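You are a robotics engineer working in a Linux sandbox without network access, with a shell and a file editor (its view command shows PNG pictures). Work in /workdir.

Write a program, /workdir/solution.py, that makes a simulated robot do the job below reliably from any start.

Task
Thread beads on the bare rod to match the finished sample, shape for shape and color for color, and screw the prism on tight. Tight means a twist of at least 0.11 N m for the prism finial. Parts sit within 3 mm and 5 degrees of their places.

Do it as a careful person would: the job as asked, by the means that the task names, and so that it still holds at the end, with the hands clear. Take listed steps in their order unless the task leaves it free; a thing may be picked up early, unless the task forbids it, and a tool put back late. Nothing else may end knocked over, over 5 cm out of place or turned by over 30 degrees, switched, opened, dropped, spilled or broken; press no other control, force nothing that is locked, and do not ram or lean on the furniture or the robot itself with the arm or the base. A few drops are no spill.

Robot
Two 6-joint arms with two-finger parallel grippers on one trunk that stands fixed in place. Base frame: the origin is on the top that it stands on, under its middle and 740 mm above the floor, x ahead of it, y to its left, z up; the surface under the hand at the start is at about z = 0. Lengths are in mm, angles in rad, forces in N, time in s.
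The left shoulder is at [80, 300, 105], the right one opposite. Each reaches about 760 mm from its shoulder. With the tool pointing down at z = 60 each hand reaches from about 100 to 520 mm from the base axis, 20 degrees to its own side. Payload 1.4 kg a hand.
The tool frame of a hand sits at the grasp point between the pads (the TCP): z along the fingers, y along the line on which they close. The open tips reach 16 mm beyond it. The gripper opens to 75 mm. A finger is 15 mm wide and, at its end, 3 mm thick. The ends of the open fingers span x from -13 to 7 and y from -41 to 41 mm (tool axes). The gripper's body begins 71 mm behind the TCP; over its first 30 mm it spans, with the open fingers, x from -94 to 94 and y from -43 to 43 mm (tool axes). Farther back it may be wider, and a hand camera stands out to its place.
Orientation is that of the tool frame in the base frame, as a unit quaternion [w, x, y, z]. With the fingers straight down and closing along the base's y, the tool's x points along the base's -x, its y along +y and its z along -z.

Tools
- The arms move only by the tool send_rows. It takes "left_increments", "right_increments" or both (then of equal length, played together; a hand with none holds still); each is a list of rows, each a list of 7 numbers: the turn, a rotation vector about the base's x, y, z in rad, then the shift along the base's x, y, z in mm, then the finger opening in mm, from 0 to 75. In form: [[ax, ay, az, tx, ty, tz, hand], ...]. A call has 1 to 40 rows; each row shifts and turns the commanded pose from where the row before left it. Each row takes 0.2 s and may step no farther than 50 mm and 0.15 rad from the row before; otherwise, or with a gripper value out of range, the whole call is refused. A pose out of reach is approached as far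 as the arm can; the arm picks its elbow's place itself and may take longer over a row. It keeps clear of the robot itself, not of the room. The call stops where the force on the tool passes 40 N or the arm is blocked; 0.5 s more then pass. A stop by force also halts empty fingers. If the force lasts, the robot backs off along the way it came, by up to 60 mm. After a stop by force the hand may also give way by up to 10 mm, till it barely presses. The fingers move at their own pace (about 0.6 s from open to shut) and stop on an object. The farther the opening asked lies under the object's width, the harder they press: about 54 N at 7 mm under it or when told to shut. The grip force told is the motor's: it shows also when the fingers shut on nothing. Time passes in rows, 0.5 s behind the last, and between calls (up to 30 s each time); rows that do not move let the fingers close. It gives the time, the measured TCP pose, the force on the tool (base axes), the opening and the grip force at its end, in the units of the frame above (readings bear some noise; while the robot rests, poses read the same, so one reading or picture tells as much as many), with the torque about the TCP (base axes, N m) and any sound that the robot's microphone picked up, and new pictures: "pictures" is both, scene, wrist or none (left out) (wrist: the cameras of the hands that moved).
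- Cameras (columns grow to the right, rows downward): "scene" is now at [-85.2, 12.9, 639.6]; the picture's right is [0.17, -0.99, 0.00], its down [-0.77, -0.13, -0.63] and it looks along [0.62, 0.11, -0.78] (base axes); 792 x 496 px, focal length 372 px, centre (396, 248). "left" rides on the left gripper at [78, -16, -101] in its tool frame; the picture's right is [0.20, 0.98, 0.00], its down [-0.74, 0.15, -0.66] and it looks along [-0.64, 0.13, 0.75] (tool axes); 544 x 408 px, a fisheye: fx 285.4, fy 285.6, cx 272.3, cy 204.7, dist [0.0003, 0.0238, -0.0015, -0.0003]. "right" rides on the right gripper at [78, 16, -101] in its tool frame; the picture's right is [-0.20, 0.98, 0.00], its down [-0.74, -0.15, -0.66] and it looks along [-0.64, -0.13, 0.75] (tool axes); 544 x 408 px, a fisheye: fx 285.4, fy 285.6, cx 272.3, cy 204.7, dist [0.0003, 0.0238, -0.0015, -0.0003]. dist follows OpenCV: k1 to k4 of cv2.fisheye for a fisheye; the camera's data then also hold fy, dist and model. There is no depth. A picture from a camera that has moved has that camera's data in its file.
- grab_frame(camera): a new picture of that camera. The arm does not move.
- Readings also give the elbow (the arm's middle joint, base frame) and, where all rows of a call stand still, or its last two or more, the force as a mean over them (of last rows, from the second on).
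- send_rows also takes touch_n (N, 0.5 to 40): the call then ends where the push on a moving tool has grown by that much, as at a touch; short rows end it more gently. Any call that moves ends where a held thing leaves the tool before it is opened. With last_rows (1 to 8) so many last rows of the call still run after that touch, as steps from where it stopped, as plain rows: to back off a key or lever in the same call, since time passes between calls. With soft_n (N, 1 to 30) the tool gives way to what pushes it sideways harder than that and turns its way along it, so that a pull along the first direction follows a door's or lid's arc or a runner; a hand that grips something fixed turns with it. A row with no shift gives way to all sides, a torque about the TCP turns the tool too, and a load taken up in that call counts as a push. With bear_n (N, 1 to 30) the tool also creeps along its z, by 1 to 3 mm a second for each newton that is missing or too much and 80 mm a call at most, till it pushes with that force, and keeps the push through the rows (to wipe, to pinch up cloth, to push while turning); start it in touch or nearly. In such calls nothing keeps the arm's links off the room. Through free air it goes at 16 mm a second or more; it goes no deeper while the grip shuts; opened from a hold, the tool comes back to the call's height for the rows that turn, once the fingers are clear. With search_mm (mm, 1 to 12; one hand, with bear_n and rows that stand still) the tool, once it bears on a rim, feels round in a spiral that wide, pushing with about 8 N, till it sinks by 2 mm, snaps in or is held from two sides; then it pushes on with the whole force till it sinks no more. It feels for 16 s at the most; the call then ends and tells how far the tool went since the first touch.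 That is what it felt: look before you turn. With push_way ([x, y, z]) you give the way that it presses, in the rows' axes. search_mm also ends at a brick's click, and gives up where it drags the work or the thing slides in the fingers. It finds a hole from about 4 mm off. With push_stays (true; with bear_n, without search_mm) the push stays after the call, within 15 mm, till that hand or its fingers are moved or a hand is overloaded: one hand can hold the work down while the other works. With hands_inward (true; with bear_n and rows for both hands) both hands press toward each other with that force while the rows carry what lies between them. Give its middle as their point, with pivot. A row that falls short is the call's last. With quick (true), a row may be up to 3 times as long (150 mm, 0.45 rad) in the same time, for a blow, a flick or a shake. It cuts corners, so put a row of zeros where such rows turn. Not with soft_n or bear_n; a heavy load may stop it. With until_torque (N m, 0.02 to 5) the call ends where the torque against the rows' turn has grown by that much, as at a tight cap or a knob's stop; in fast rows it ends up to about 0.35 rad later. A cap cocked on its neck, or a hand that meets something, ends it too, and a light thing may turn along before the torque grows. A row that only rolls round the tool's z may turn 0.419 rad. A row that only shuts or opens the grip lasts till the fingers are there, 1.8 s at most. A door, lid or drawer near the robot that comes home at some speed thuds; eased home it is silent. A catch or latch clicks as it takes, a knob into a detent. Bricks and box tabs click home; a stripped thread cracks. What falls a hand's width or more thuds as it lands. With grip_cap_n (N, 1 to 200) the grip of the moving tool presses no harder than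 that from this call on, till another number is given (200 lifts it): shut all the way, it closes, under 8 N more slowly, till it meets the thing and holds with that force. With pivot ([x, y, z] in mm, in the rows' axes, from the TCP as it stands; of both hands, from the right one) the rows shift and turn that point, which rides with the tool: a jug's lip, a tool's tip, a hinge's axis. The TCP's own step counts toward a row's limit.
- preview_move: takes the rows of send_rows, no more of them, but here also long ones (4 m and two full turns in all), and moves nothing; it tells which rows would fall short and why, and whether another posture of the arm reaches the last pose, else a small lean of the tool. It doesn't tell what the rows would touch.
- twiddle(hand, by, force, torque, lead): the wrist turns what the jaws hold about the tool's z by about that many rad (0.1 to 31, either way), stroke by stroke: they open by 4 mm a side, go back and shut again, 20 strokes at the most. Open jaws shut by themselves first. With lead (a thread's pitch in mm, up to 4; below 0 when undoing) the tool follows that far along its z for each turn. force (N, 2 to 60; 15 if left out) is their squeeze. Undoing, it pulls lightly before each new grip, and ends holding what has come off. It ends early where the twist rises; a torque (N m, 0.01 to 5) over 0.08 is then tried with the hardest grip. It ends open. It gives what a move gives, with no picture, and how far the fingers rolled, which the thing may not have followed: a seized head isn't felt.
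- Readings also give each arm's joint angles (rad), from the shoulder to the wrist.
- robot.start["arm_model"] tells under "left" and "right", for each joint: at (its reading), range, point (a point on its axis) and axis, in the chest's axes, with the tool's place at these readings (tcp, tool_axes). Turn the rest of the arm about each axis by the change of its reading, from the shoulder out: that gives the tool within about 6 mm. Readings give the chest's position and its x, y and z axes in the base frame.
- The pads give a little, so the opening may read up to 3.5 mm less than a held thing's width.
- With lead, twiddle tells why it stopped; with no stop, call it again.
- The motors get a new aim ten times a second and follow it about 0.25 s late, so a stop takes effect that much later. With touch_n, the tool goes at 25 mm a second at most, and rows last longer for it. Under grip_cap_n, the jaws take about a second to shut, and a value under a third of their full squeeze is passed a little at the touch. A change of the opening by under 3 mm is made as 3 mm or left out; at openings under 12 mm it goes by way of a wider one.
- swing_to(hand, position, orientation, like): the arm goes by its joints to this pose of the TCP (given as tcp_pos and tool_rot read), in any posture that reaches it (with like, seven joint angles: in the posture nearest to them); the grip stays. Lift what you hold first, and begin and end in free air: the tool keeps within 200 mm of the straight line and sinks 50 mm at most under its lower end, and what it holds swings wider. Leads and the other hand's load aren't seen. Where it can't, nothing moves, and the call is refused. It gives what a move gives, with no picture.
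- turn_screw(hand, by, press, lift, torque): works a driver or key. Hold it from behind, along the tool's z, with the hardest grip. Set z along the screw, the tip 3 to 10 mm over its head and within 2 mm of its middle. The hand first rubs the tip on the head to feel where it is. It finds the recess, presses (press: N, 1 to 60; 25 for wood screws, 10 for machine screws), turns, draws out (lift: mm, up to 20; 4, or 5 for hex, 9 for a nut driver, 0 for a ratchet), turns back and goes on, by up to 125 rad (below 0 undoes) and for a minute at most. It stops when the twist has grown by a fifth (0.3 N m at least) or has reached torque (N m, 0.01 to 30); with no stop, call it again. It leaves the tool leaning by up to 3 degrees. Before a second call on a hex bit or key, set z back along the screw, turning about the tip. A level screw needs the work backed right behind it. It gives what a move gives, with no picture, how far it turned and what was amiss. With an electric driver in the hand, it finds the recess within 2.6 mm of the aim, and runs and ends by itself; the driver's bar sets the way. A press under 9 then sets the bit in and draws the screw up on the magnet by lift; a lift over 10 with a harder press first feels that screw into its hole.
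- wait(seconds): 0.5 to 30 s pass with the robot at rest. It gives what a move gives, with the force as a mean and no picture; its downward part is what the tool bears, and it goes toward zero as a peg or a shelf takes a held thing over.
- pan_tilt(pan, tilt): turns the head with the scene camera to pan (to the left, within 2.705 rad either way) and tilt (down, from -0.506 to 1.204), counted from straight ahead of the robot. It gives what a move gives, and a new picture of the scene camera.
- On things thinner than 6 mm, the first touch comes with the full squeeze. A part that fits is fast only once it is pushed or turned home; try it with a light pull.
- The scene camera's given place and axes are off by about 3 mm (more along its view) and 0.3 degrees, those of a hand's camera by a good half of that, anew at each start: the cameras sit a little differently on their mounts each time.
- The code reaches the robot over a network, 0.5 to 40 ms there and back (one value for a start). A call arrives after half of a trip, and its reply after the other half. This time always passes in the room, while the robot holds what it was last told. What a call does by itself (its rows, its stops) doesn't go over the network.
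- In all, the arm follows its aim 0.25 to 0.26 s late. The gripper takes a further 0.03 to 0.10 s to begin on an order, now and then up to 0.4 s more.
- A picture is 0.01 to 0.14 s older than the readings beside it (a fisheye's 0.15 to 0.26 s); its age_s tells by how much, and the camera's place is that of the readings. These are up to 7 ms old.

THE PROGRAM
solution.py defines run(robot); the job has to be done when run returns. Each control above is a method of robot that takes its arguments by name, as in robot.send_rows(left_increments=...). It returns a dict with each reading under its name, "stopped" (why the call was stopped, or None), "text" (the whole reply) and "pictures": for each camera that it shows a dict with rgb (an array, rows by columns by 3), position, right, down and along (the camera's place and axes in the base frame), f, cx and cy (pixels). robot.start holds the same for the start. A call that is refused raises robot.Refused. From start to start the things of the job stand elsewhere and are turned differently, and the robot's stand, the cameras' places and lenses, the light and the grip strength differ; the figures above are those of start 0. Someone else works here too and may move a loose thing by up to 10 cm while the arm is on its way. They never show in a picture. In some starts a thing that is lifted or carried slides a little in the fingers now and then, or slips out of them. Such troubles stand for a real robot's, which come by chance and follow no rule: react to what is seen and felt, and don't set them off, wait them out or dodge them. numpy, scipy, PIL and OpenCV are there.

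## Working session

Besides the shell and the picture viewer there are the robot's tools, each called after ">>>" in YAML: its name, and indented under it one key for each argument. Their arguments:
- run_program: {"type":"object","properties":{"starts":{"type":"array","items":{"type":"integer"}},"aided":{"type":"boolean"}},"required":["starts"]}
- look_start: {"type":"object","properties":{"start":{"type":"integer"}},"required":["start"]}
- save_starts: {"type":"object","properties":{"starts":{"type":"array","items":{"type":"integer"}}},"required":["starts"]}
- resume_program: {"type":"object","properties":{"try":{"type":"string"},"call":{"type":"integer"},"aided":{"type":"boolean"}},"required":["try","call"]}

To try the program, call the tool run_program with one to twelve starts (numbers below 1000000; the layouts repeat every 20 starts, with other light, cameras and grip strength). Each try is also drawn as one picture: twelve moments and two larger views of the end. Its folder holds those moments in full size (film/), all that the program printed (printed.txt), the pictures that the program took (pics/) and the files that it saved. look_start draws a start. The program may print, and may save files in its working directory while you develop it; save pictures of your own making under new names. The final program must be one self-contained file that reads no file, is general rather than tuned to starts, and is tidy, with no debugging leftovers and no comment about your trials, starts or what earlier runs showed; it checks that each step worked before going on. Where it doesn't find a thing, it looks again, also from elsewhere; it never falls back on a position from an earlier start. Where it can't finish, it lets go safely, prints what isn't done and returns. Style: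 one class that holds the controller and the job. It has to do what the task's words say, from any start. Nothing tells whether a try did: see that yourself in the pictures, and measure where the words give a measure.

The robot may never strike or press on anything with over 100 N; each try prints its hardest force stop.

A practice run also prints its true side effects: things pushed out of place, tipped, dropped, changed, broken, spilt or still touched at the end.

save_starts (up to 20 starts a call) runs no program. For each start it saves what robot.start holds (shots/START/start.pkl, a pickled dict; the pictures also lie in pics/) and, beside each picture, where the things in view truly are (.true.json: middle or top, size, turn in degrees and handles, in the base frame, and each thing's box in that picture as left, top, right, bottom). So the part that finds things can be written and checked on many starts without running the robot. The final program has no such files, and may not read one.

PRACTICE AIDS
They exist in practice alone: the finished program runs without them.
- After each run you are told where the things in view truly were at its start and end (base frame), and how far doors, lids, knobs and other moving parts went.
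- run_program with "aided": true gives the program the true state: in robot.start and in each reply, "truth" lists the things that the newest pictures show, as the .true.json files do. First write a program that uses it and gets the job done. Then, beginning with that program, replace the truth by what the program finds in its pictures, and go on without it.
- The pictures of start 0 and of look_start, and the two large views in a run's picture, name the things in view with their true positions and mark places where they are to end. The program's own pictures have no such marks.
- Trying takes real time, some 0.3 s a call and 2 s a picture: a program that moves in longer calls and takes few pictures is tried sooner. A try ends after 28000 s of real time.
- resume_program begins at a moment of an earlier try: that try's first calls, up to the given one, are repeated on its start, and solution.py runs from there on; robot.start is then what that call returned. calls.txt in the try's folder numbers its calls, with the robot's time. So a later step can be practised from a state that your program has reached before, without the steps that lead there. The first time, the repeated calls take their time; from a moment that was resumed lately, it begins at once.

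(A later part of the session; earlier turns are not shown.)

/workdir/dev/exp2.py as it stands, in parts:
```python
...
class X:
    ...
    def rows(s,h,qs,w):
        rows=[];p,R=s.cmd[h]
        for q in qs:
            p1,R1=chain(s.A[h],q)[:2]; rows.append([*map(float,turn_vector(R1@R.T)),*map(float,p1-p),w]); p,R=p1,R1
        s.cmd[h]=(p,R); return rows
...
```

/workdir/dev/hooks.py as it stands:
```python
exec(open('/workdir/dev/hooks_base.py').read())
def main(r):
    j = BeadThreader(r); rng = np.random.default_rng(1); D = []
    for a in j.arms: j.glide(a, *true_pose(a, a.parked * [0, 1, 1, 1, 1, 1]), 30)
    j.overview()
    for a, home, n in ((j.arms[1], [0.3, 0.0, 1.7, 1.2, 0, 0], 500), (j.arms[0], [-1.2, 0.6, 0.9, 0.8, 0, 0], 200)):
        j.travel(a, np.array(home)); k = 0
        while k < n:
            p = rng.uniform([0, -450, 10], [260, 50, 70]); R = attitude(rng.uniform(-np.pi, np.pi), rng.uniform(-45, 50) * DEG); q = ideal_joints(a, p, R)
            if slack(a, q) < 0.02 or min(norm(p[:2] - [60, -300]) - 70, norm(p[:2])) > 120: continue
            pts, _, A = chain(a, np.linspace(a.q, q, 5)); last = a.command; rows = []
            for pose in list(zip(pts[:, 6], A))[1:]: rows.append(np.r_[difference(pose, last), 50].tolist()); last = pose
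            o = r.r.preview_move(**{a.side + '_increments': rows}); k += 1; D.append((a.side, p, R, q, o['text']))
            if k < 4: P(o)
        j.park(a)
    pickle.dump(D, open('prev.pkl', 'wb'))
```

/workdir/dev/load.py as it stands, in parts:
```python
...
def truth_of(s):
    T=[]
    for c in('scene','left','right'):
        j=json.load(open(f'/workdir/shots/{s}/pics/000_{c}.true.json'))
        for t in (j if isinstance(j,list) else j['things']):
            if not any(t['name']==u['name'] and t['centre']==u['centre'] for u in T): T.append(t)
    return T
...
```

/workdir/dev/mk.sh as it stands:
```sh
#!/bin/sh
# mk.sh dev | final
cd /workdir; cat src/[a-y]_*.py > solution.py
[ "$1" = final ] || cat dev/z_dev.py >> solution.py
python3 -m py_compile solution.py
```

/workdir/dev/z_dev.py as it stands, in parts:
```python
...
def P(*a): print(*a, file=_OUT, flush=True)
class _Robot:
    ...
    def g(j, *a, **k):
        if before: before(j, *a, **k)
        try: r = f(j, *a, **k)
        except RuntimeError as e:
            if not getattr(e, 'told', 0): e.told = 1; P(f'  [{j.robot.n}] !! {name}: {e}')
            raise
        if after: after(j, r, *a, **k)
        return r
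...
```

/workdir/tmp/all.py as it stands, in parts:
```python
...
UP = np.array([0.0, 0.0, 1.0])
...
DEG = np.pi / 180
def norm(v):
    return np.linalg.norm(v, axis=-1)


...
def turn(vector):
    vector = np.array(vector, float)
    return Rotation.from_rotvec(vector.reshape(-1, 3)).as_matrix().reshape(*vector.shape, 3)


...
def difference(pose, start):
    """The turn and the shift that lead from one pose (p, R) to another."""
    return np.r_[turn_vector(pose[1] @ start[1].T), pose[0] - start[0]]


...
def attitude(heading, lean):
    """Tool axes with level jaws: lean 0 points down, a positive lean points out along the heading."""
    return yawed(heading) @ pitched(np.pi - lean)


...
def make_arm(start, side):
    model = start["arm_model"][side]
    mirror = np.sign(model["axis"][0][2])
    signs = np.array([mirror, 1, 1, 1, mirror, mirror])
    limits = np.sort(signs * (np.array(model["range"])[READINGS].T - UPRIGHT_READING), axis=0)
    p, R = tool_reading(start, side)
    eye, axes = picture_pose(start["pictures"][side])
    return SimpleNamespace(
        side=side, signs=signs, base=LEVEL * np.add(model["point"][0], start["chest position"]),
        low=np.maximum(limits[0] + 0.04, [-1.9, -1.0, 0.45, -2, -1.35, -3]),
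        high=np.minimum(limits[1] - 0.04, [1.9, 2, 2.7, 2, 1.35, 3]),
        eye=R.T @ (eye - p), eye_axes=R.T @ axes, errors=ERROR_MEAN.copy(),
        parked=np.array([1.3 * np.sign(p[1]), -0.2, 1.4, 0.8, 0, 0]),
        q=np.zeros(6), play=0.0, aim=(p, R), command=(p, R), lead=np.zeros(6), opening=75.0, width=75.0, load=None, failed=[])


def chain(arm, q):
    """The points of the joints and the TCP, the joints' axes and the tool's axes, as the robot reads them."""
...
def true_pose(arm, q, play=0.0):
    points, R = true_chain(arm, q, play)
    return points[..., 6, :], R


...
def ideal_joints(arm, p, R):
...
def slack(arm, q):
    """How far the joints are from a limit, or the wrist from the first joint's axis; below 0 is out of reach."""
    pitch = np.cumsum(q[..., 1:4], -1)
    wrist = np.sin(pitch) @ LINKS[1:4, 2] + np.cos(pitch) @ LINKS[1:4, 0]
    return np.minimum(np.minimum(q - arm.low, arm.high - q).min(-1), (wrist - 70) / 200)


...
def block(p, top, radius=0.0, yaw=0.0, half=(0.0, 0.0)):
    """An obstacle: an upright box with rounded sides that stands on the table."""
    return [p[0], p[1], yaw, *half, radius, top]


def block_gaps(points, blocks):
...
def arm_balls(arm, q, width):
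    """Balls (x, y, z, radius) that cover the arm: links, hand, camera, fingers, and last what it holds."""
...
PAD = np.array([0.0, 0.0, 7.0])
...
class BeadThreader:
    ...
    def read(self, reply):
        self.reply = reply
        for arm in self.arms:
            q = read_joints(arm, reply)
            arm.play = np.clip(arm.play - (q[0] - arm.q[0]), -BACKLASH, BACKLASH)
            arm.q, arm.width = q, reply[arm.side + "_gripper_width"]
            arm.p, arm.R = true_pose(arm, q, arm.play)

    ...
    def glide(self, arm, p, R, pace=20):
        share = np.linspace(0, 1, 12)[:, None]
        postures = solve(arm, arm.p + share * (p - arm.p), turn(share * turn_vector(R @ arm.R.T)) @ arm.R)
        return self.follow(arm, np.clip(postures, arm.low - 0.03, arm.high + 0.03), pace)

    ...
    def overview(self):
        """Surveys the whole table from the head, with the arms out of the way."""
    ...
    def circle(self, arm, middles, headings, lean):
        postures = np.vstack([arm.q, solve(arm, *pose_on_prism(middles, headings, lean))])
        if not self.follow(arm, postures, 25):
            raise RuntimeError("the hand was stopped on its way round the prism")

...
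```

```bash
cd /workdir && tail -n +271 src/g_*.py; cat dev/z_dev.py; cat dev/load.py; cat dev/fake.py
```

```text
            caught = self.settle(arm, *pose_on_rod(load, heading, tip, HOVER), 3, 2) > HOVER
            if caught and norm(end[:2]) < 3.5:
                arm.lead *= 0.3
                self.glide(arm, *pose_on_rod(load, heading, tip, -10), 3)
                return tip
        raise RuntimeError(f"{name_of(load.thing)} would not go on the rod")

    def shows_on_rod(self, view, piece):
        if piece.kind == "prism":
            return fit_nut(view, piece.p + 3 * UP).match > 0.35
        base, cue = piece.p - length_of(piece) / 2 * UP, piece.colour if piece.colour in HUES else None
        found = fit_threaded_bead(view, cue, base, piece.shape, 5)
        piece.R = found.R
        return found.match > 0.4 and colour_at([view], found.p) == piece.colour

    def confirm(self, arm, piece):
        """Counts a piece as mounted if it shows on top of the stack from the side."""
        piece.p = self.rod.p * LEVEL + (self.stack_top() + length_of(piece) / 2) * UP
        self.stack.append(piece)
        for arm in (self.other(arm), arm):
            q, eyes = self.vantages(arm, piece.p, (170, 380), (0, 35), 25, self.rod)
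            if len(q) and self.shows_on_rod(self.look_from(arm, q[np.argmin(norm(eyes - piece.p) + eyes[:, 2])]), piece):
                return
        self.stack.pop()

    def thread(self, arm):
        """Brings the load to the rod, puts it on and lets go."""
        load, tip = arm.load, self.rod_tip()
        load.tries -= 1
        heading = self.rod_heading(arm, load)[0]
        self.travel(arm, solve(arm, *pose_on_rod(load, heading, tip, CLEAR)))
        self.settle(arm, *pose_on_rod(load, heading, tip, CLEAR), 3)
        self.measure_rod(self.look(arm), tip)
        try:
            self.glide(arm, *pose_on_rod(load, heading, tip, HOVER), 5)
            self.settle(arm, *pose_on_rod(load, heading, tip, HOVER), 3, 2)
            self.watch_from_side(arm)
            tip = self.slip_on(arm, heading, tip)
            if load.thing.kind == "bead":
                self.glide(arm, *pose_on_rod(load, heading, tip, max(-50, self.stack_top() + 2 - ROD_TOP)), 6)
            arm.load = None
            self.grip(arm, load.width + 22)
        finally:
            self.glide(arm, *pose_on_rod(load, heading, tip, CLEAR), 15)
            if arm.load is None:
                self.confirm(arm, load.thing)

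    def mount_next(self):
        """Puts the next bead, or after the last one the prism, on the rod."""
        count, reason = len(self.stack), "the next piece did not get onto the rod"
        for arm in self.arms:
            arm.failed = []
        for attempt in range(14):
            self.combed &= attempt % 7 > 0
            try:
                self.overview()
                arm = next((arm for arm in self.arms if arm.load), None) or self.take(self.approach())
                if arm.load.tries:
                    self.thread(arm)
                else:
                    self.put_down(arm)
            except (RuntimeError, self.robot.Refused) as trouble:
                reason = str(trouble)
                print(f"A setback: {reason}.")
            if len(self.stack) > count:
                return
        raise RuntimeError(reason)

    # ------------------------------------------------------------ screwing

    def plan_strokes(self, arm):
        """The merit, the lean and the falling headings of this arm's longest free stroke round the prism, or None."""
        room, plans = self.room(arm, self.rod, parked=True), []
        headings = bearing(self.rod.p - arm.base) - np.arange(-90, 91, 10) * DEG
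        for lean in np.arange(45, 81, 5) * DEG:
            p, R = pose_on_prism(self.stack[-1].p, headings, lean)
            q = solve(arm, np.array([p, p - 55 * R[..., 2]]), R)
            free = (slack(arm, q) > 0.04) & (clearance(arm, q, room, 75) > 18) & (np.abs(q[..., 4]) < 1.15)
            for first, last in zip(*np.triu_indices(len(headings), 2)):
                if last - first < 12 and free[0, first:last + 1].all() and free[1, (first + last + 1) // 2]:
                    merit = last - first - 5 * abs(lean - 60 * DEG) - np.abs(q[0, [first, last], 4]).max()
                    plans.append(SimpleNamespace(arm=arm, merit=merit, lean=lean, headings=headings[first:last + 1],
                                                 postures=q[:, first:last + 1].reshape(-1, 6)))
        return max(plans, key=lambda plan: plan.merit, default=None)

    def plan_hold(self, strokes):
        """The best pose in which the other hand presses its fingertips on the foot, clear of the strokes, or None."""
        arm, uniform, count = self.other(strokes.arm), self.random.uniform, 6000
        room = self.room(arm, foot_top=FOOT_TOP - 20)
        room.balls = arm_balls(strokes.arm, strokes.postures[::2], 75)[:, :len(LINK_BALLS) + len(HAND_BALLS)].reshape(-1, 4)
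        heading, lean, roll = uniform([-1.5, 0, -1.6], [1.5, 1.2, 1.6], (count, 3)).T
        R = attitude(bearing(self.rod.p - arm.base) + heading, lean) @ yawed(roll)
        spots = uniform(-1, 1, (count, 3)) * (FOOT_HALF - 13) * LEVEL @ self.rod.R.T
        p = self.rod.p + spots - R @ TIP_CORNERS.mean(0)
        above, merit = self.over_table(arm, p, R, room, 4)
        best = np.argmax(merit - norm(spots) / 15 - 2 * lean - 0.3 * np.abs(roll))
        return SimpleNamespace(arm=arm, p=p[best], R=R[best], above=above[best]) if merit[best] > -np.inf else None

    def hold_foot(self, hold):
        """Presses on the foot, which would otherwise turn along before the prism is tight."""
        arm = hold.arm
        arm.opening = 4.0
        self.travel(arm, hold.above)
        self.glide(arm, hold.p + 8 * UP, hold.R, 10)
        self.settle(arm, hold.p + 8 * UP, hold.R, 1.5, 3)
        q = solve(arm, hold.p, hold.R)
        self.send(arm, [pressing(arm, q, -force * UP) for force in np.linspace(0, HOLDING_FORCE, 12)])
        if norm(arm.p - hold.p) > 12:
            raise RuntimeError("the fingertips did not come to rest on the foot")

    def twist(self, arm, readings=1):
        """The torque on the hand about the rod's axis."""
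        twists = [self.reply[arm.side + "_wrist_torque"][2]]
        for _ in range(readings - 1):
            self.read(self.robot.wait(seconds=0.5))
            twists.append(self.reply[arm.side + "_wrist_torque"][2])
        return np.mean(twists)

    def tight(self):
        """Whether the lasting twist has reached its aim, or has long stayed over what is needed."""
        return np.mean(self.twists[-2:]) > AIMED_TWIST or min(self.twists[-8:]) > TIGHT_TWIST

    def circle(self, arm, middles, headings, lean):
        postures = np.vstack([arm.q, solve(arm, *pose_on_prism(middles, headings, lean))])
        if not self.follow(arm, postures, 25):
            raise RuntimeError("the hand was stopped on its way round the prism")

    def sight_prism(self, arm, middle):
        found = fit_nut(*self.look(arm), middle)
        if found.match < 0.3:
            raise RuntimeError("the prism does not show on the rod")
        return found.p

    def stroke(self, plan, middles, idle):
        """Grips the prism, turns it in small steps while feeling its twist, and lets go."""
        arm, headings = plan.arm, plan.headings
        self.grip(arm, 0)
        if not 24 < arm.width < 38:
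            raise RuntimeError("the fingers did not get hold of the prism")
        done, last = 0.0, len(headings) - 1
        while done < last and not self.tight():
            steps = np.linspace(done, min(last, done + (0.7 if max(self.twists[-2:]) > SEATING_TWIST else 2.8)), 4)[1:]
            way, done = interpolate(steps, np.arange(last + 1), np.c_[middles, headings, idle]), steps[-1]
            self.circle(arm, way[:, :3], way[:, 3], plan.lean)
            self.twists.append(self.twist(arm) - way[-1, 4])
            if self.twists[-1] > SEATING_TWIST:
                self.read(self.robot.wait(seconds=2.5))
                self.twists[-1] = self.twist(arm, 4) - way[-1, 4]
        self.grip(arm, 70)

    def turn_prism(self, plan):
        """Turns the prism clockwise, stroke by stroke, till the twist shows that it is tight."""
        arm, lean, headings = plan.arm, plan.lean, plan.headings
        half, middles, idle = len(headings) // 2, np.tile(self.stack[-1].p + 4 * UP, (len(headings), 1)), []
        p, R = pose_on_prism(middles[half], headings[half], lean)
        arm.opening = 70.0
        self.travel(arm, solve(arm, p - 55 * R[:, 2], R))
        try:
            self.glide(arm, p, R, 10)
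            self.circle(arm, middles[half::-1], headings[half::-1], lean)
            for i, heading in enumerate(headings):
                self.circle(arm, middles[i], heading, lean)
                idle.append(self.twist(arm, 3))
                middles[i:] = self.sight_prism(arm, middles[i])
            idle = np.polyval(np.polyfit(headings[1:], idle[1:], 1), headings)
            middles = np.vander(headings, 3) @ np.polyfit(headings, middles, 2)
            for _ in range(int(9 * 2 * np.pi / np.ptp(headings))):
                self.circle(arm, middles[::-1], headings[::-1], lean)
                middles += self.sight_prism(arm, middles[0]) - middles[0]
                self.settle(arm, *pose_on_prism(middles[0], headings[0], lean), 1.2, 3)
                self.stroke(plan, middles, idle)
                if self.tight():
                    return
            raise RuntimeError("the prism does not get tight")
        finally:
            self.grip(arm, 70)
            here = np.argmin(np.abs(wrap(headings - bearing(arm.R[:, 2]))))
            way = np.linspace(here, half, abs(half - here) + 1).astype(int)
            self.circle(arm, middles[way], headings[way], lean)
            self.glide(arm, p - 55 * R[:, 2], R, 10)

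    def screw(self):
        """Screws the prism tight with one hand while the other holds the foot."""
        self.overview()
        plans = [(plan, self.plan_hold(plan)) for plan in map(self.plan_strokes, self.arms) if plan]
        plans = [(plan, hold) for plan, hold in plans if hold]
        if not plans:
            raise RuntimeError("the hands have no room to hold the foot and turn the prism")
        plan, hold = max(plans, key=lambda pair: pair[0].merit)
        try:
            self.hold_foot(hold)
            self.turn_prism(plan)
        finally:
            if norm(hold.arm.p - hold.p) < LIFT / 2:
                self.send(hold.arm, [pressing(hold.arm, hold.arm.q, -force * UP) for force in np.linspace(HOLDING_FORCE, 0, 8)])
                self.glide(hold.arm, *raised(hold.p, hold.R, LIFT), 10)

    # ------------------------------------------------------------ the whole job

    def leave(self):
        """Puts down what is still held and takes the hands away."""
        for arm in sorted(self.arms, key=lambda arm: arm.load is not None):
            try:
                if arm.load is not None:
                    self.put_down(arm)
                self.park(arm)
            except (RuntimeError, self.robot.Refused) as trouble:
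                print(f"The {arm.side} hand is not clear: {trouble}.")

    def run(self):
        try:
            self.study()
            for _ in range(len(self.pattern) + 1):
                self.mount_next()
            self.screw()
            print("Done: the beads match the sample and the prism is screwed on tight.")
        except (RuntimeError, self.robot.Refused) as trouble:
            missing = [name_of(bead) for bead in self.pattern[len(self.stack):]] if self.pattern else ["the beads"]
            missing.append("the prism" if len(self.stack) <= len(self.pattern) else "tightening the prism")
            print(f"Stopped, because {trouble}. Not done: {', '.join(missing)}.")
        finally:
            self.leave()


def run(robot):
    BeadThreader(robot).run()


import pickle, time, os, traceback, copy
np.set_printoptions(precision=1, suppress=True, linewidth=170)
_OUT = open('out.txt', 'a')
def P(*a): print(*a, file=_OUT, flush=True)
class _Robot:
    def __init__(s, r): s.r, s.start, s.Refused, s.n, s.log, s.T = r, r.start, r.Refused, 0, [], {}; s.keep(r.start)
    def keep(s, o):
        seen = {}
        for t in o.get('truth') or []: seen.setdefault(t['name'], []).append(t)
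        s.T.update(seen)
    def __getattr__(s, name):
        def call(**k):
            o = getattr(s.r, name)(**k); s.n += 1; s.keep(o)
            s.pics = {**s.__dict__.get('pics', {}), **(o.get('pictures') or {})}
            s.log.append((name, k, {a: (b if a != 'pictures' else list(b)) for a, b in o.items()}))
            ex = [l for l in o['text'].split('\n') if not l.startswith(('right_', 'left_', 'chest', 'head', 't:', 'left joints', 'right joints', 'taken', 'picture', 'waited'))]
            if ex and name != 'grab_frame': P(f'  [{s.n}] TEXT', ex)
            return o
        return call
def _state(j): return {k: v for k, v in j.__dict__.items() if k not in ('robot', 'reply')}
def _wrap(name, before=None, after=None):
    f = getattr(BeadThreader, name, None)
    if f is None: return
    def g(j, *a, **k):
        if before: before(j, *a, **k)
        try: r = f(j, *a, **k)
        except RuntimeError as e:
            if not getattr(e, 'told', 0): e.told = 1; P(f'  [{j.robot.n}] !! {name}: {e}')
            raise
        if after: after(j, r, *a, **k)
        return r
    setattr(BeadThreader, name, g)
def _dump(j, tag, **extra):
    os.makedirs('st', exist_ok=True); pickle.dump(dict(state=_state(j), truth=j.robot.T, reply={k: v for k, v in j.reply.items() if k != 'pictures'}, **extra), open(f'st/{j.robot.n:04d}_{tag}.pkl', 'wb'))
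def _looked(j, views, *c):
    _dump(j, 'look', views=[{k: v for k, v in vars(w).items() if k != 'image'} for w in views], png=[cv2.imencode('.png', j.robot.pics[w.camera.side]['rgb'])[1] for w in views])
_wrap('look', after=_looked)
def _surveyed(j, r, view):
    res = []
    for t in [j.rod, j.sample] + j.loose:
        for (k, dz), s in t.sights.items():
            if k == view.key: res.append(norm(unit(t.p + s.offset - view.p) @ view.R - s.way) * view.f[0])
    P(f'[{j.robot.n}] t={j.reply["t"]:.0f} survey {view.camera.side} eye {view.p.round()} n={len(res)} res {np.sort(res)[::-1][:3]} med {np.median(res) if res else 0:.2f} loose {len(j.loose)} former {len(j.former)}')
_wrap('survey', after=_surveyed)
def _studied(j, r):
    P('pattern', [(b.colour, b.shape, round(float(np.diff(sorted(list(b.scores.values()) + [0])[-2:])[0]), 2)) for b in j.pattern])
    P('loose', [(t.colour, t.shape, t.p.round().tolist()[:2], t.faith) for t in j.loose]); _dump(j, 'mark')
_wrap('study', after=_studied)
exec(open('/workdir/dev/hooks.py').read())
def run(robot):
    r = _Robot(robot); t0 = time.time()
    try: main(r)
    except Exception: P(traceback.format_exc()); print(traceback.format_exc()[-600:])
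    finally:
        pickle.dump(r.log, open('log.pkl', 'wb')); P('calls', r.n, 'real', round(time.time() - t0), 'cpu', round(time.process_time()))
import glob,pickle,json,sys,time,os
_s=''.join(open(_f).read() for _f in sorted(glob.glob('/workdir/src/[a-y]_*.py'))); open('/workdir/tmp/all.py','w').write(_s); exec(compile(_s,'/workdir/tmp/all.py','exec'))
np.set_printoptions(precision=2,suppress=True,linewidth=190)
def readpic(path):
    j=json.load(open(path+'.json')); j['rgb']=cv2.imread(path+'.png')[...,::-1].copy(); return j
def truth_of(s):
    T=[]
    for c in('scene','left','right'):
        j=json.load(open(f'/workdir/shots/{s}/pics/000_{c}.true.json'))
        for t in (j if isinstance(j,list) else j['things']):
            if not any(t['name']==u['name'] and t['centre']==u['centre'] for u in T): T.append(t)
    return T
def to_bgr(view): return np.clip(view.image@np.linalg.inv(OPPONENT),0,255).astype(np.uint8)[...,::-1].copy()
def crop(view,p,half_mm=28,size=240,draw=(),text='',gain=1):
    c=project(view,p); h=half_mm*view.f[0]/norm(p-view.p); k=size/2/h
    im=cv2.warpAffine(to_bgr(view),np.float32([[k,0,size/2-k*c[0]],[0,k,size/2-k*c[1]]]),(size,size),flags=cv2.INTER_CUBIC)
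    im=np.clip(im*float(gain),0,255).astype(np.uint8)
    for i,V in enumerate(draw):
        for u in outline(view,V,40)[1]: cv2.circle(im,tuple(np.round((u-c)*k+size/2).astype(int).tolist()),1,[(0,255,255),(0,0,255),(0,255,0),(255,255,0)][i%4],-1)
    for i,l in enumerate(text.split('\n')): cv2.putText(im,l,(2,12+13*i),0,.4,(255,255,255),1)
    return im
def sheet(ims,cols,path='/workdir/tmp/m.png'):
    ims=list(ims); ims+=[0*ims[0]]*(-len(ims)%cols); cv2.imwrite(path,np.vstack([np.hstack(ims[i:i+cols]) for i in range(0,len(ims),cols)]))
exec(open('/workdir/dev/cal.py').read())
def cal_arm(s,h):
    a=make_arm(pickle.load(open(f'/workdir/shots/{s}/start.pkl','rb')),h); e=np.array(CAL[s,h]); e[:6]*=a.signs
    e[6:9]-=np.cross([e[9],e[10],0],[0,0,64]); a.errors=e; return a
def old_views(run,s):
    L=pickle.load(open(f'/workdir/runs/{run}/log.pkl','rb')); A={h:cal_arm(s,h) for h in('left','right')}
    files={h:sorted(glob.glob(f'/workdir/runs/{run}/pics/*_{h}.png')) for h in A}; idx={h:0 for h in A}; out={}
    for n,k,o in L:
        if 'left_tcp_pos' in o:
            for a in A.values():
                q=read_joints(a,o); a.play=np.clip(a.play-(q[0]-a.q[0]),-BACKLASH,BACKLASH); a.q=q
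        for h in (o.get('pictures') or {}):
            if h in A:
                f=files[h][idx[h]][:-4]; idx[h]+=1
                v=make_view(readpic(f)); v.p,v.R=eye_pose(A[h],A[h].q,A[h].play); v.tools={g:true_pose(A[g],A[g].q,A[g].play) for g in A}; out[os.path.basename(f)]=v
    return out
def plane(v,o,ex,ey,r,k=10,step=5,gain=1):
    x,y=np.meshgrid(np.arange(r[0],r[1],1/k),np.arange(r[2],r[3],1/k))
    im=cv2.remap(to_bgr(v),np.float32(project(v,o+x[...,None]*ex+y[...,None]*ey)),None,cv2.INTER_CUBIC); im=np.clip(im*float(gain),0,255).astype(np.uint8)
    for a in range(r[0],r[1],step):
        for b in range(r[2],r[3],step): cv2.circle(im,(int((a-r[0])*k),int((b-r[2])*k)),2 if a%(2*step)==0==b%(2*step) else 1,(0,0,255) if a==0 or b==0 else (0,255,0),-1)
    return im
def restore(path):
    d=pickle.load(open(path,'rb')); j=BeadThreader.__new__(BeadThreader); j.__dict__.update(d['state']); j.reply=d['reply']; j.T=d['truth']; views=[]
    for w,png in zip(d.get('views',[]),d.get('png',[])):
        v=make_view(dict(rgb=cv2.imdecode(png,1),position=[0,0,0],right=[1,0,0],down=[0,1,0],along=[0,0,1],f=1,cx=0,cy=0)); vars(v).update(w); views.append(v)
    return j,views
def looks(run): return sorted(glob.glob(f'/workdir/runs/{run}/st/*_look.pkl'))
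def at(run,n): return restore([f for f in looks(run) if int(os.path.basename(f)[:4])<=n][-1])
COL={'onyx':'black','moonstone':'white','amethyst':'violet','lapis':'blue','amber':'amber','jade':'green','rose':'pink'}
def draw_room(j,v,im=None):
    im=to_bgr(v) if im is None else im
    for b in j.clutter:
        c=np.array([[1,1,0],[1,-1,0],[-1,-1,0],[-1,1,0]])*[b[3]+b[5],b[4]+b[5],0]@yawed(b[2]).T+[b[0],b[1],0]
        cv2.polylines(im,[project(v,c).round().astype(np.int32)],True,(0,0,255))
    for t in j.loose:
        for V in ([NUT,GLASS] if t.kind=='prism' else [SHAPES[t.shape].vertices]):
            for u in outline(v,V@t.R.T+t.p,16)[1]: cv2.circle(im,tuple(u.round().astype(int).tolist()),1,(0,255,255),-1)
    return im
exec(open('/workdir/dev/load.py').read())
class Fake:
    class Refused(Exception): pass
    def __init__(s,n):
        s.start=pickle.load(open(f'/workdir/shots/{n}/start.pkl','rb')); s.o=dict(s.start,stopped=None,text=''); s.A={h:make_arm(s.start,h) for h in('left','right')}; s.n=0
    def send_rows(s,**k):
        s.o=dict(s.o); s.n+=1
        for h,a in s.A.items():
            if h+'_increments' in k:
                p,R=tool_reading(s.o,h)
                for r in k[h+'_increments']:
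                    assert norm(np.array(r[:3]))<=.15 and norm(np.array(r[3:6]))<=50,r
                    p=p+r[3:6]; R=turn(r[:3])@R; s.o['t']+=.2
                x,y,z,w=Rotation.from_matrix(R).as_quat(); q=ideal_joints(a,p,R)*a.signs+UPRIGHT_READING
                s.o.update({h+'_tcp_pos':p,h+'_tool_rot':[w,x,y,z],h+'_joint angles':np.insert(q,2,0),h+'_gripper_width':r[6] or 28})
        return s.o
    def wait(s,**k): return s.o
    def pan_tilt(s,**k): return s.o
    def grab_frame(s,camera): return s.start
```

```bash
cd /workdir && head -c 2500 runs/023_start10/out.txt; cat > tmp/pv.py <<'E'
exec(open('/workdir/dev/load.py').read())
import re,collections
D=pickle.load(open('/workdir/runs/023_start10/prev.pkl','rb'))
C=collections.Counter()
for s,p,R,q,t in D: C[s,re.sub(r'-?\d+(\.\d+)?','#',t)[:330]]+=1
for k,v in C.most_common(25): print(v,k)
E
python3 tmp/pv.py
```

```text
[7] t=17 survey scene eye [-89.  -0. 633.] n=15 res [3.9 0.5 0.5] med 0.23 loose 13 former 0
{'stopped': None, 'text': 'every row is in reach', 'every row is in reach': '', 'truth': [{'name': 'marble foot', 'centre': [323.0, 370.0, 132.0], 'size': [110.0, 110.0, 264.0], 'yaw': -25.0, 'tilt': 0, 'foot_top_z': [0.0, 264.0]}, {'name': 'flat onyx bead', 'centre': [154.0, -254.0, 7.0], 'size': [37.0, 37.0, 14.0], 'yaw': -44.0, 'tilt': 0, 'foot_top_z': [0.0, 14.0]}, {'name': 'round amethyst bead', 'centre': [282.0, -109.0, 14.0], 'size': [33.0, 33.0, 28.0], 'yaw': -164.0, 'tilt': 0, 'foot_top_z': [0.0, 28.0]}, {'name': 'flat moonstone bead', 'centre': [479.0, -122.0, 7.0], 'size': [37.0, 37.0, 14.0], 'yaw': -12.0, 'tilt': 0, 'foot_top_z': [0.0, 14.0]}, {'name': 'faceted lapis bead', 'centre': [203.0, 179.0, 13.0], 'size': [33.0, 33.0, 26.0], 'yaw': 92.0, 'tilt': 0, 'foot_top_z': [0.0, 26.0]}, {'name':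 'cube amber bead', 'centre': [187.0, 93.0, 11.0], 'size': [31.0, 31.0, 22.0], 'yaw': 107.0, 'tilt': 0, 'foot_top_z': [0.0, 22.0]}, {'name': 'barrel jade bead', 'centre': [151.0, -62.0, 13.0], 'size': [26.0, 26.0, 26.0], 'yaw': -30.0, 'tilt': 0, 'foot_top_z': [0.0, 26.0]}, {'name': 'flat moonstone bead', 'centre': [61.0, 155.0, 7.0], 'size': [37.0, 37.0, 14.0], 'yaw': 158.0, 'tilt': 0, 'foot_top_z': [0.0, 14.0]}, {'name': 'round rose quartz bead', 'centre': [497.0, -30.0, 14.0], 'size': [33.0, 33.0, 28.0], 'yaw': 78.0, 'tilt': 0, 'foot_top_z': [0.0, 28.0]}, {'name': 'cube lapis bead', 'centre': [354.0, 144.0, 11.0], 'size': [31.0, 31.0, 22.0], 'yaw': -3.0, 'tilt': 0, 'foot_top_z': [0.0, 22.0]}, {'name': 'faceted amethyst bead', 'centre': [205.0, -90.0, 13.0], 'size': [33.0, 33.0, 26.0], 'yaw': -3.0, 'tilt': 0, 'foot_top_z': [0.0, 26.0]}, {'name': 'prism finial', 'centre': [245.0, -1.0, 17.0], 'size': [34.0, 34.0, 60.0], 'yaw': -53.0, 'tilt': 90, 'foot_top_z': [0.0, 34.0]}, {'name': 'round jade bead', 'centre': [354.0, -68.0, 14.0], 'size': [33.0, 33.0, 28.0], 'yaw': -154.0, 'tilt': 0, 'foot_top_z': [0.0, 28.0]}, {'name': 'medium ring cone', 'centre': [262.0, -355.0, 34.0], 'size': [30.0, 31.0, 68.0], 'yaw': -90.0, 'tilt': 0, 'foot_top_z': [0.0, 68.0]}, {'name': 'square post', 'centre': [342.0, -420.0, 14.0], 'size': [28.0, 28.0, 164.0], 'yaw': 4.0, 'tilt': 90, 'foot_top_z': [0.0, 28.0]}, {'name': 'short ring cone', 'centre': [267.0, -422.0, 26.0], 'size': [30.0, 31.0, 52.0], 'yaw': -90.0, 'tilt': 0, 'foot_top_z': [0.0, 52.0]}], 'pictures': {}}
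{'stopped': None, 'tex236 ('right', 'every row is in reach')
119 ('right', "right hand would fall short: row # (row #: the arm would meet the robot's body; short by # mm and # rad; no clear posture reaches the last pose from here)")
116 ('right', "right hand would fall short: row # (row #: the arm would meet the robot's body; short by # mm and # rad; no clear posture reaches the last pose from here; it does with the tool turned by [#, #, #] rad about the base axes)")
59 ('left', 'every row is in reach')
45 ('left', "left hand would fall short: row # (row #: the arm would meet the robot's body; short by # mm and # rad; no clear posture reaches the last pose from here)")
38 ('left', "left hand would fall short: row # (row #: the arm would meet the robot's body; short by # mm and # rad; no clear posture reaches the last pose from here; it does with the tool turned by [#, #, #] rad about the base axes)")
22 ('right', "right hand would fall short: row #, # (row #: the arm would meet the robot's body; short by # mm and # rad; no clear posture reaches the last pose from here)")
14 ('left', 'left hand would fall short: row #, # (row #: the arm would meet the other arm; short by # mm and # rad; no clear posture reaches the last pose from here)')
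10 ('left', "left hand would fall short: row #, # (row #: the arm would meet the robot's body; short by # mm and # rad; no clear posture reaches the last pose from here)")
10 ('left', 'left hand would fall short: row #, #, # (row #: the arm would meet the other arm; short by # mm and # rad; no clear posture reaches the last pose from here)')
9 ('left', "left hand would fall short: row #, # (row #: the arm would meet the robot's body; short by # mm and # rad; no clear posture reaches the last pose from here; it does with the tool turned by [#, #, #] rad about the base axes)")
6 ('left', 'left hand would fall short: row #, # (row #: the arm would meet the other arm; short by # mm and # rad; no clear posture reaches the last pose from here; it does with the tool turned by [#, #, #] rad about the base axes)')
5 ('right', "right hand would fall short: row # (row #: the arm would meet the robot's body; short by # mm and # rad; another posture of the arm reaches the last pose)")
3 ('left', "left hand would fall short: row #, # (row #: the arm would meet the robot's body; short by # mm and # rad; another posture of the arm reaches the last pose)")
2 ('right', "right hand would fall short: row #, # (row #: the arm would meet the robot's body; short by # mm and # rad; no clear posture reaches the last pose from here; it does with the tool turned by [#, #, #] rad about the base axes)")
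2 ('left', 'left hand would fall short: row # (row #: the arm would meet the other arm; short by # mm and # rad; no clear posture reaches the last pose from here)')
1 ('left', 'left hand would fall short: row #, # (row #: the arm would meet the other arm; short by # mm and # rad; another posture of the arm reaches the last pose)')
1 ('left', 'left hand would fall short: row #, #, # (row #: the arm would meet the other arm; short by # mm and # rad; no clear posture reaches the last pose from here; it does with the tool turned by [#, #, #] rad about the base axes)')
1 ('left', 'left hand would fall short: row # (row #: the arm would meet the other arm; short by # mm and # rad; no clear posture reaches the last pose from here; it does with the tool turned by [#, #, #] rad about the base axes)')
1 ('left', "left hand would fall short: row # (row #: the arm would meet the robot's body; short by # mm and # rad; another posture of the arm reaches the last pose)")
```

```bash
cd /workdir && cat > tmp/pv.py <<'E'
exec(open('/workdir/dev/load.py').read())
import re
D=pickle.load(open('/workdir/runs/023_start10/prev.pkl','rb'))
S=pickle.load(open('/workdir/shots/10/start.pkl','rb')); A={h:make_arm(S,h) for h in('left','right')}
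for a in A.values(): a.errors=0*a.errors
im=np.full((700,1150,3),255,np.uint8)
def px(p): return (int(150-2*p[1]),int(620-2*p[0]))
for y in range(-450,51,50): cv2.line(im,px([-40,y]),px([300,y]),(220,220,220)); cv2.putText(im,str(y),px([-30,y]),0,.4,(0,0,0))
for x in range(0,300,50): cv2.line(im,px([x,60]),px([x,-460]),(220,220,220)); cv2.putText(im,str(x),px([x,70]),0,.4,(0,0,0))
for s,p,R,q,t in D:
    ok=t.startswith('every'); c=(0,160,0) if ok else (255,0,0) if 'other arm' in t else (0,0,255)
    cv2.circle(im,px(p),int(2+p[2]/15),c,-1 if s=='right' else 1); cv2.line(im,px(p),px(p+0.25*(R@[-44,0,-90])),c)
cv2.imwrite('/workdir/tmp/a.png',im)
print(S['arm_model']['right'])
E
python3 tmp/pv.py
```

```text
{'at': [0.00681, 0.45291, 0.0, 1.2877, 1.43117, 1.56591, 0.00733], 'range': [[-2.58309, 3.01942], [-1.53589, 2.05949], [0.0, 0.0], [0.03491, 3.05433], [-1.53589, 1.53589], [0.03491, 3.10669], [-2.05949, 2.05949]], 'point': [[60.0, -300.0, -40.9], [80.0, -299.8, 0.0], [80.0, -299.8, 0.0], [195.5, -299.1, 237.4], [447.2, -297.3, 255.1], [484.4, -297.1, 179.9], [443.8, -297.2, 145.9]], 'axis': [[0.0, 0.0, 1.0], [-0.0068, 1.0, 0.0], [0.0, 0.0, 0.0], [-0.0068, 1.0, 0.0], [-0.0068, 1.0, 0.0], [-0.9995, -0.0068, 0.0303], [-0.0304, 0.0046, -0.9995]], 'slides': [False, False, False, False, False, False, False], 'tcp': [395.9, -296.6, 16.2], 'tool_axes': [[-0.9995, 0.0005, 0.0304], [0.0006, 1.0, 0.0046], [-0.0304, 0.0046, -0.9995]]}
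```

View /workdir/tmp/a.png

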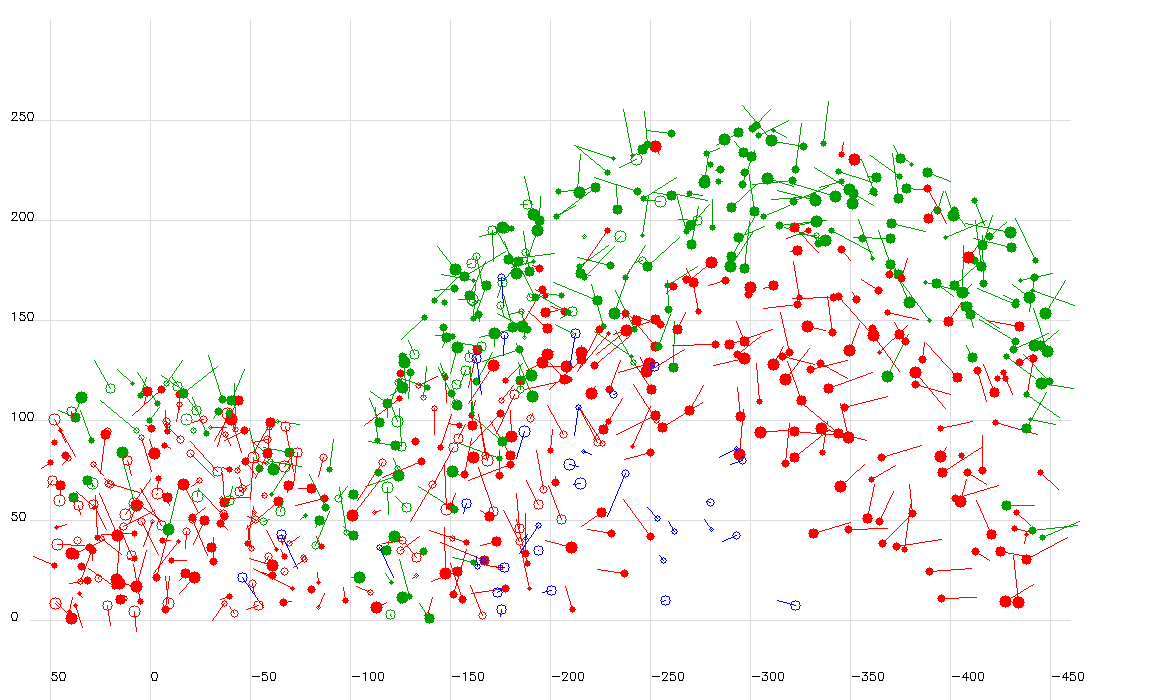

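>>> look_start:
  start: 16

```text
t: 0.0
left_tcp_pos: [397.4, 296.3, 109.1]
left_tool_rot: [-0.007, 0.0, 1.0, -0.003]
left_force: [-0.2, 0.5, -1.2]
left_wrist_torque: [-0.01, 0.0, -0.02]
left_gripper_width: 75.0
left_grasp_force: 0.1
left_joint angles: [0.007, 0.44, 0.0, 1.351, 1.365, 1.566, 0.007]
left_elbow: [193.1, 299.0, 344.0]
right_tcp_pos: [396.3, -296.5, 125.5]
right_tool_rot: [-0.008, 0.0, 1.0, 0.002]
right_force: [-0.4, 0.2, -0.6]
right_wrist_torque: [0.03, 0.01, -0.02]
right_gripper_width: 75.0
right_grasp_force: 0.2
right_joint angles: [0.007, 0.442, 0.0, 1.285, 1.431, 1.567, 0.007]
right_elbow: [193.0, -299.0, 344.0]
chest position: [0.1, -0.1, 104.9]
chest axes: [[1.0, 0.0, 0.0], [0.0, 1.0, 0.0], [0.0, 0.0, 1.0]]
head pan, tilt: [-0.075, 1.052]
pictures: runs/024_start16/pics/000_scene.png, runs/024_start16/pics/000_right.png, runs/024_start16/pics/000_left.png
```

View /workdir/runs/024_start16/pics/000_scene.png

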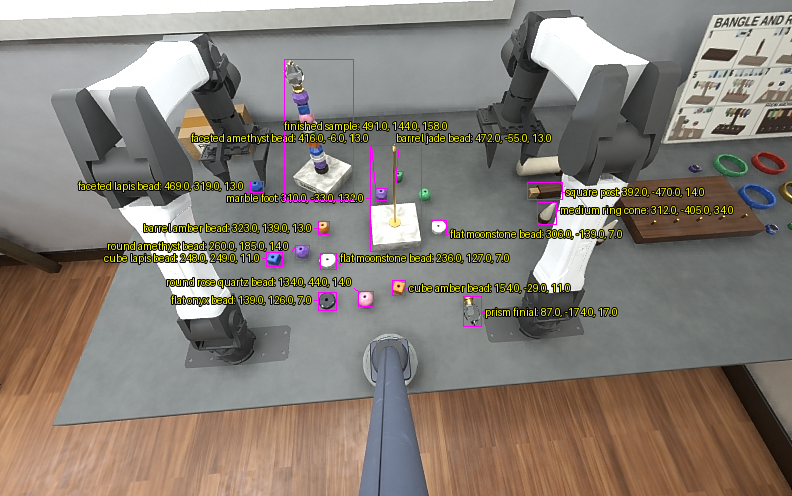

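```bash
cd /workdir && cat > tmp/pv2.py <<'E'
exec(open('/workdir/dev/load.py').read())
from scipy.optimize import minimize, differential_evolution
D=pickle.load(open('/workdir/runs/023_start10/prev.pkl','rb'))
S=pickle.load(open('/workdir/shots/10/start.pkl','rb')); A={h:make_arm(S,h) for h in('left','right')}
for a in A.values(): a.errors=0*a.errors
D=[d for d in D if 'other arm' not in d[4]]
ok=np.array([d[4].startswith('every') for d in D]); B=np.array([arm_balls(A[d[0]],d[3],50)[9:] for d in D])
def gaps(x,B=B):
    bl=[block((60,-300),x[0],x[1]),block((60,-300),x[2],x[3],0,(x[4],x[5])),block((0,0),x[6],x[7]),block((x[8],0),500,x[9])]
    return np.stack([(block_gaps(B,[b])-B[...,3]).min(-1)-x[10] for b in bl],-1)
def loss(x): return np.logaddexp(0,-np.where(ok,1,-1)*gaps(x).min(-1)/3).clip(0,4).sum()
r=differential_evolution(loss,[(20,200),(10,100),(0,60),(0,10),(10,70),(40,130),(0,150),(20,80),(-60,20),(0,70),(0,50)],seed=0,maxiter=60,popsize=10,tol=1e-3)
print(r.x,r.fun); g=gaps(r.x); m=g.min(-1); print('wrong',((m>0)!=ok).sum(),len(ok))
for i in np.nonzero((m>0)!=ok)[0]: print(D[i][0],D[i][1],'lean',round(np.arccos(-D[i][2][2,2])/DEG),ok[i],g[i])
E
python3 tmp/pv2.py
```

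```text
[198.51  45.85  59.09   7.32  15.96  95.15  70.61  39.31 -33.07   2.92  12.6 ] 90.62803114447081
wrong 33 665
right [ 126.15 -261.85   47.39] lean 41 True [ -5.    16.4  205.92 258.74]
right [ 167.41 -168.23   54.37] lean 23 True [43.62 -1.74 68.11 85.78]
right [ 83.74 -69.51  55.33] lean 5 True [81.84 94.98 -0.04 47.8 ]
right [ 184.63 -323.88   52.62] lean 35 False [  1.86  44.33 197.61 257.23]
right [ 52.35 -77.81  11.  ] lean 19 True [52.84 13.83 -5.61 33.29]
right [ 196.16 -281.29   29.07] lean 8 True [ -3.41  68.19 234.04 273.98]
right [ 155.36 -259.15   40.76] lean 9 True [-17.3   49.43 206.73 237.48]
right [ 173.06 -215.38   52.98] lean 38 True [-18.47  27.27 176.59 227.85]
right [61.22 38.05 48.16] lean 26 True [182.14 134.23  -3.63  -5.51]
right [  24.37 -153.65   58.63] lean 8 False [ 1.01 31.91 30.6  16.13]
right [ 164.72 -364.01   37.11] lean 3 False [  4.42  30.41 272.57 316.94]
right [69.68 31.06 52.71] lean 36 True [159.35 123.94  -5.26 -16.59]
right [ 128.5  -196.09   68.81] lean 6 False [ 12.48   1.65 120.67 147.59]
right [ 162.11 -205.71   28.68] lean 6 True [ -4.88  18.12 132.46 185.5 ]
right [45.41 -9.44 63.76] lean 34 True [160.82 109.39 -10.43  36.43]
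right [ 215.61 -388.93   35.88] lean 25 False [ 28.23   5.51 340.62 384.88]
right [ 131.67 -428.17   28.36] lean 22 True [ 54.16  -1.56 365.98 410.98]
right [  57.21 -428.46   57.75] lean 8 True [-18.69   5.69 311.05 338.26]
right [94.82 -8.42 13.14] lean 2 False [178.96 127.5   16.53   1.13]
right [  15.89 -177.72   38.26] lean 17 False [ 9.02  1.43 15.43  9.28]
right [  74.22 -151.27   69.48] lean 35 True [-18.09  16.61  79.57 111.86]
right [ 139.04 -377.93   44.44] lean 0 False [  5.54  18.93 289.91 331.68]
left [ 49.32 -56.55  39.61] lean 19 True [115.93  76.92  -4.83   9.86]
left [  86.25 -151.58   57.88] lean 32 False [57.84  1.48  8.6  11.25]
left [58.39  7.83 61.95] lean 38 True [210.8  156.07  -3.55  60.37]
left [68.29 28.77 62.19] lean 23 True [206.34 167.13  -2.22  26.68]
left [  22.05 -133.1    12.59] lean 31 False [62.36 15.28  7.   10.38]
left [ 94.8  -21.69  23.11] lean 27 True [162.03 107.36  -0.95  58.73]
left [ 61.96 -23.94  66.78] lean 35 True [154.94 116.1   -0.98  46.14]
left [ 96.37 -30.21  11.35] lean 8 False [127.18  79.34   0.16  57.66]
left [ 128.67 -241.7    24.48] lean 21 True [-31.3    9.62 170.53 226.66]
left [ 90.01 -15.46  44.  ] lean 47 False [185.47 135.58   4.52  62.66]
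left [  31.32 -133.29   49.13] lean 47 False [60.49 19.85 26.97 73.9 ]
```

```bash
cd /workdir && cat > dev/hooks.py <<'E'
exec(open('/workdir/dev/hooks_base.py').read())
def main(r):
    j = BeadThreader(r); rng = np.random.default_rng(2); D = []
    for a in j.arms: j.glide(a, *true_pose(a, a.parked * [0, 1, 1, 1, 1, 1]), 30)
    j.overview()
    for k, pk in enumerate(([0.35, -0.65, 1.65, 0.6, 0, 0], [0.7, -0.75, 1.75, 0.7, 0, 0], [0.0, -0.8, 1.6, 0.6, 0, 0])):
        for a in j.arms: a.parked = np.array(pk) * [np.sign(a.base[1]), 1, 1, 1, 1, 1]
        j.overview()
    def prev(a, q):
        pts, _, A = chain(a, np.linspace(a.q, q, 5)); last = a.command; rows = []
        for pose in list(zip(pts[:, 6], A))[1:]: rows.append(np.r_[difference(pose, last), 50].tolist()); last = pose
        return r.r.preview_move(**{a.side + '_increments': rows})['text']
    for a in j.arms:
        for heading in (0, np.pi):
            for roll in (-25, 0, 25):
                for z in (15, 40, 65):
                    line = ''
                    for lean in np.arange(-60, 61, 10):
                        R = turn([roll * DEG, 0, 0]) @ attitude(heading, lean * DEG); p = np.array([87, -174, 17.]) - R @ PAD + (z - 15) * UP; q = ideal_joints(a, p, R)
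                        if slack(a, q) < 0: line += ' '; continue
                        t = prev(a, q); D.append((a.side, p, R, q, t)); line += 'o' if t.startswith('every') else 'x' if 'no clear' in t else '?'
                    P(a.side, round(heading), roll, z, '|' + line + '|')
    pickle.dump(D, open('prev.pkl', 'wb'))
E
sh dev/mk.sh dev; cat > tmp/near.py <<'E'
exec(open('/workdir/dev/load.py').read())
for s in range(20):
    for t in truth_of(s):
        p=np.array(t['centre'][:2]); d=min(norm(p-[60,300]),norm(p-[60,-300])); e=norm(p)
        if (d<185 or e<150) and ('bead' in t['name'] or 'prism' in t['name']): print(s,t['name'],p,round(d),round(e),t['yaw'])
E
python3 tmp/near.py
```

```text
0 round amethyst bead [120.  86.] 222 148 9.0
0 prism finial [144.  17.] 295 145 -102.0
1 flat onyx bead [ 90. -16.] 286 91 111.0
1 cube amber bead [178. 270.] 122 323 0.0
1 cube lapis bead [229. 235.] 181 328 100.0
2 flat onyx bead [ 201. -186.] 181 274 83.0
2 cube lapis bead [166. 193.] 151 255 -87.0
2 prism finial [108.   6.] 298 108 -160.0
3 barrel jade bead [ 215. -225.] 172 311 -120.0
3 cube lapis bead [147. 166.] 160 222 -18.0
4 flat moonstone bead [ 92. 158.] 146 183 125.0
5 round amethyst bead [138. -11.] 299 138 180.0
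5 cube amber bead [ 80. 132.] 169 154 -69.0
5 flat moonstone bead [193. 294.] 133 352 -167.0
5 barrel amber bead [223. 239.] 174 327 -53.0
6 flat onyx bead [221. 223.] 178 314 -78.0
6 flat moonstone bead [159. 184.] 153 243 8.0
6 faceted amethyst bead [ 107. -165.] 143 197 -80.0
7 round amethyst bead [ 71. 161.] 139 176 -165.0
7 round rose quartz bead [235. 270.] 178 358 147.0
7 cube lapis bead [150. 169.] 159 226 -175.0
7 faceted amethyst bead [92.  2.] 300 92 123.0
7 prism finial [80. 83.] 218 115 -152.0
8 faceted amethyst bead [130. -35.] 274 135 -125.0
8 prism finial [111.  45.] 260 120 89.0
9 round amethyst bead [213. 200.] 183 292 158.0
9 flat moonstone bead [ 197. -240.] 150 310 -54.0
9 cube amber bead [124. 177.] 139 216 121.0
9 faceted amethyst bead [ 52. -94.] 206 107 -63.0
9 prism finial [134.  51.] 260 143 -102.0
10 flat onyx bead [ 154. -254.] 105 297 -44.0
10 flat moonstone bead [ 61. 155.] 145 167 158.0
11 faceted amethyst bead [108.  28.] 276 112 -48.0
11 prism finial [178. 312.] 119 359 47.0
12 flat moonstone bead [ 149. -246.] 104 288 -45.0
12 barrel jade bead [ 106. -179.] 129 208 2.0
12 round rose quartz bead [  30. -123.] 180 127 -63.0
12 cube lapis bead [102.  35.] 268 108 124.0
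12 faceted amethyst bead [ 237. -255.] 183 348 -100.0
13 round rose quartz bead [119. -13.] 293 120 101.0
13 cube lapis bead [136. 197.] 128 239 31.0
13 prism finial [ 130. -163.] 154 208 -85.0
14 flat moonstone bead [ 159. -247.] 112 294 18.0
14 cube amber bead [ 89. 148.] 155 173 -34.0
14 barrel jade bead [119. -38.] 269 125 38.0
14 round rose quartz bead [219. 211.] 182 304 167.0
14 prism finial [97. 73.] 230 121 80.0
16 round rose quartz bead [134.  44.] 266 141 -47.0
16 prism finial [  87. -174.] 129 195 3.0
17 flat moonstone bead [ 185. -209.] 155 279 34.0
17 cube amber bead [143.  24.] 288 145 10.0
18 faceted amethyst bead [ 118. -157.] 154 196 122.0
19 flat moonstone bead [ 133. -175.] 145 220 123.0
19 cube lapis bead [148. 225.] 116 269 130.0
```

>>> run_program:
  starts: [16]
  aided: true

```text
start 16: the program ran to its end; ended at 35 s after 15 calls; force stops 0; side effects: none; picture: runs/025_start16/film.png
truly, at the start (base frame, mm): marble foot middle [310.0, -33.0, 132.0], turned -89.0 degrees; flat onyx bead middle [139.0, 126.0, 7.0], turned -69.0 degrees; round amethyst bead middle [260.0, 185.0, 14.0], turned 143.0 degrees; flat moonstone bead middle [306.0, -139.0, 7.0], turned -55.0 degrees; faceted lapis bead middle [469.0, 319.0, 13.0], turned -155.0 degrees; cube amber bead middle [154.0, -29.0, 11.0], turned 22.0 degrees; barrel jade bead middle [472.0, -55.0, 13.0], turned 10.0 degrees; flat moonstone bead middle [236.0, 127.0, 7.0], turned -84.0 degrees; round rose quartz bead middle [134.0, 44.0, 14.0], turned -47.0 degrees; cube lapis bead middle [248.0, 249.0, 11.0], turned -62.0 degrees; faceted amethyst bead middle [416.0, -6.0, 13.0], turned -72.0 degrees; prism finial middle [87.0, -174.0, 17.0], turned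 3.0 degrees; medium ring cone middle [312.0, -405.0, 34.0], turned -90.0 degrees; finished sample middle [491.0, 144.0, 158.0], turned -125.0 degrees; barrel amber bead middle [323.0, 139.0, 13.0], turned -53.0 degrees; square post middle [392.0, -470.0, 14.0], turned 4.0 degrees
truly, at the end (base frame, mm): marble foot middle [310.0, -33.0, 132.0], turned -89.0 degrees; flat onyx bead middle [139.0, 126.0, 7.0], turned -69.0 degrees; round amethyst bead middle [260.0, 185.0, 14.0], turned 143.0 degrees; flat moonstone bead middle [306.0, -139.0, 7.0], turned -55.0 degrees; faceted lapis bead middle [469.0, 319.0, 13.0], turned -155.0 degrees; cube amber bead middle [154.0, -29.0, 11.0], turned 22.0 degrees; barrel jade bead middle [472.0, -55.0, 13.0], turned 10.0 degrees; flat moonstone bead middle [236.0, 127.0, 7.0], turned -84.0 degrees; round rose quartz bead middle [134.0, 44.0, 14.0], turned -47.0 degrees; cube lapis bead middle [248.0, 249.0, 11.0], turned -62.0 degrees; faceted amethyst bead middle [416.0, -6.0, 13.0], turned -72.0 degrees; prism finial middle [87.0, -174.0, 17.0], turned 3.0 degrees; tall ring cone middle [242.0, -510.0, 42.0], turned -90.0 degrees; medium ring cone middle [242.0, -440.0, 34.0], turned -90.0 degrees; medium ring cone middle [312.0, -405.0, 34.0], turned -90.0 degrees; short ring cone middle [317.0, -472.0, 26.0], turned -90.0 degrees
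: main(r)
         ~~~~^^^
  File "<string>", line 8, in main
  File "solution.py", line 1725, in g
    try: r = f(j, *a, **k)
             ~^^^^^^^^^^^^
  File "solution.py", line 1101, in overview
    self.park(*self.arms)
    ~~~~~~~~~^^^^^^^^^^^^
  File "solution.py", line 917, in park
    self.travel(arm, arm.parked)
    ~~~~~~~~~~~^^^^^^^^^^^^^^^^^
  File "solution.py", line 1725, in g
    try: r = f(j, *a, **k)
             ~^^^^^^^^^^^^
  File "solution.py", line 913, in travel
    raise RuntimeError(f"the {arm.side} arm found no free way")
RuntimeError: the left arm found no free way
```

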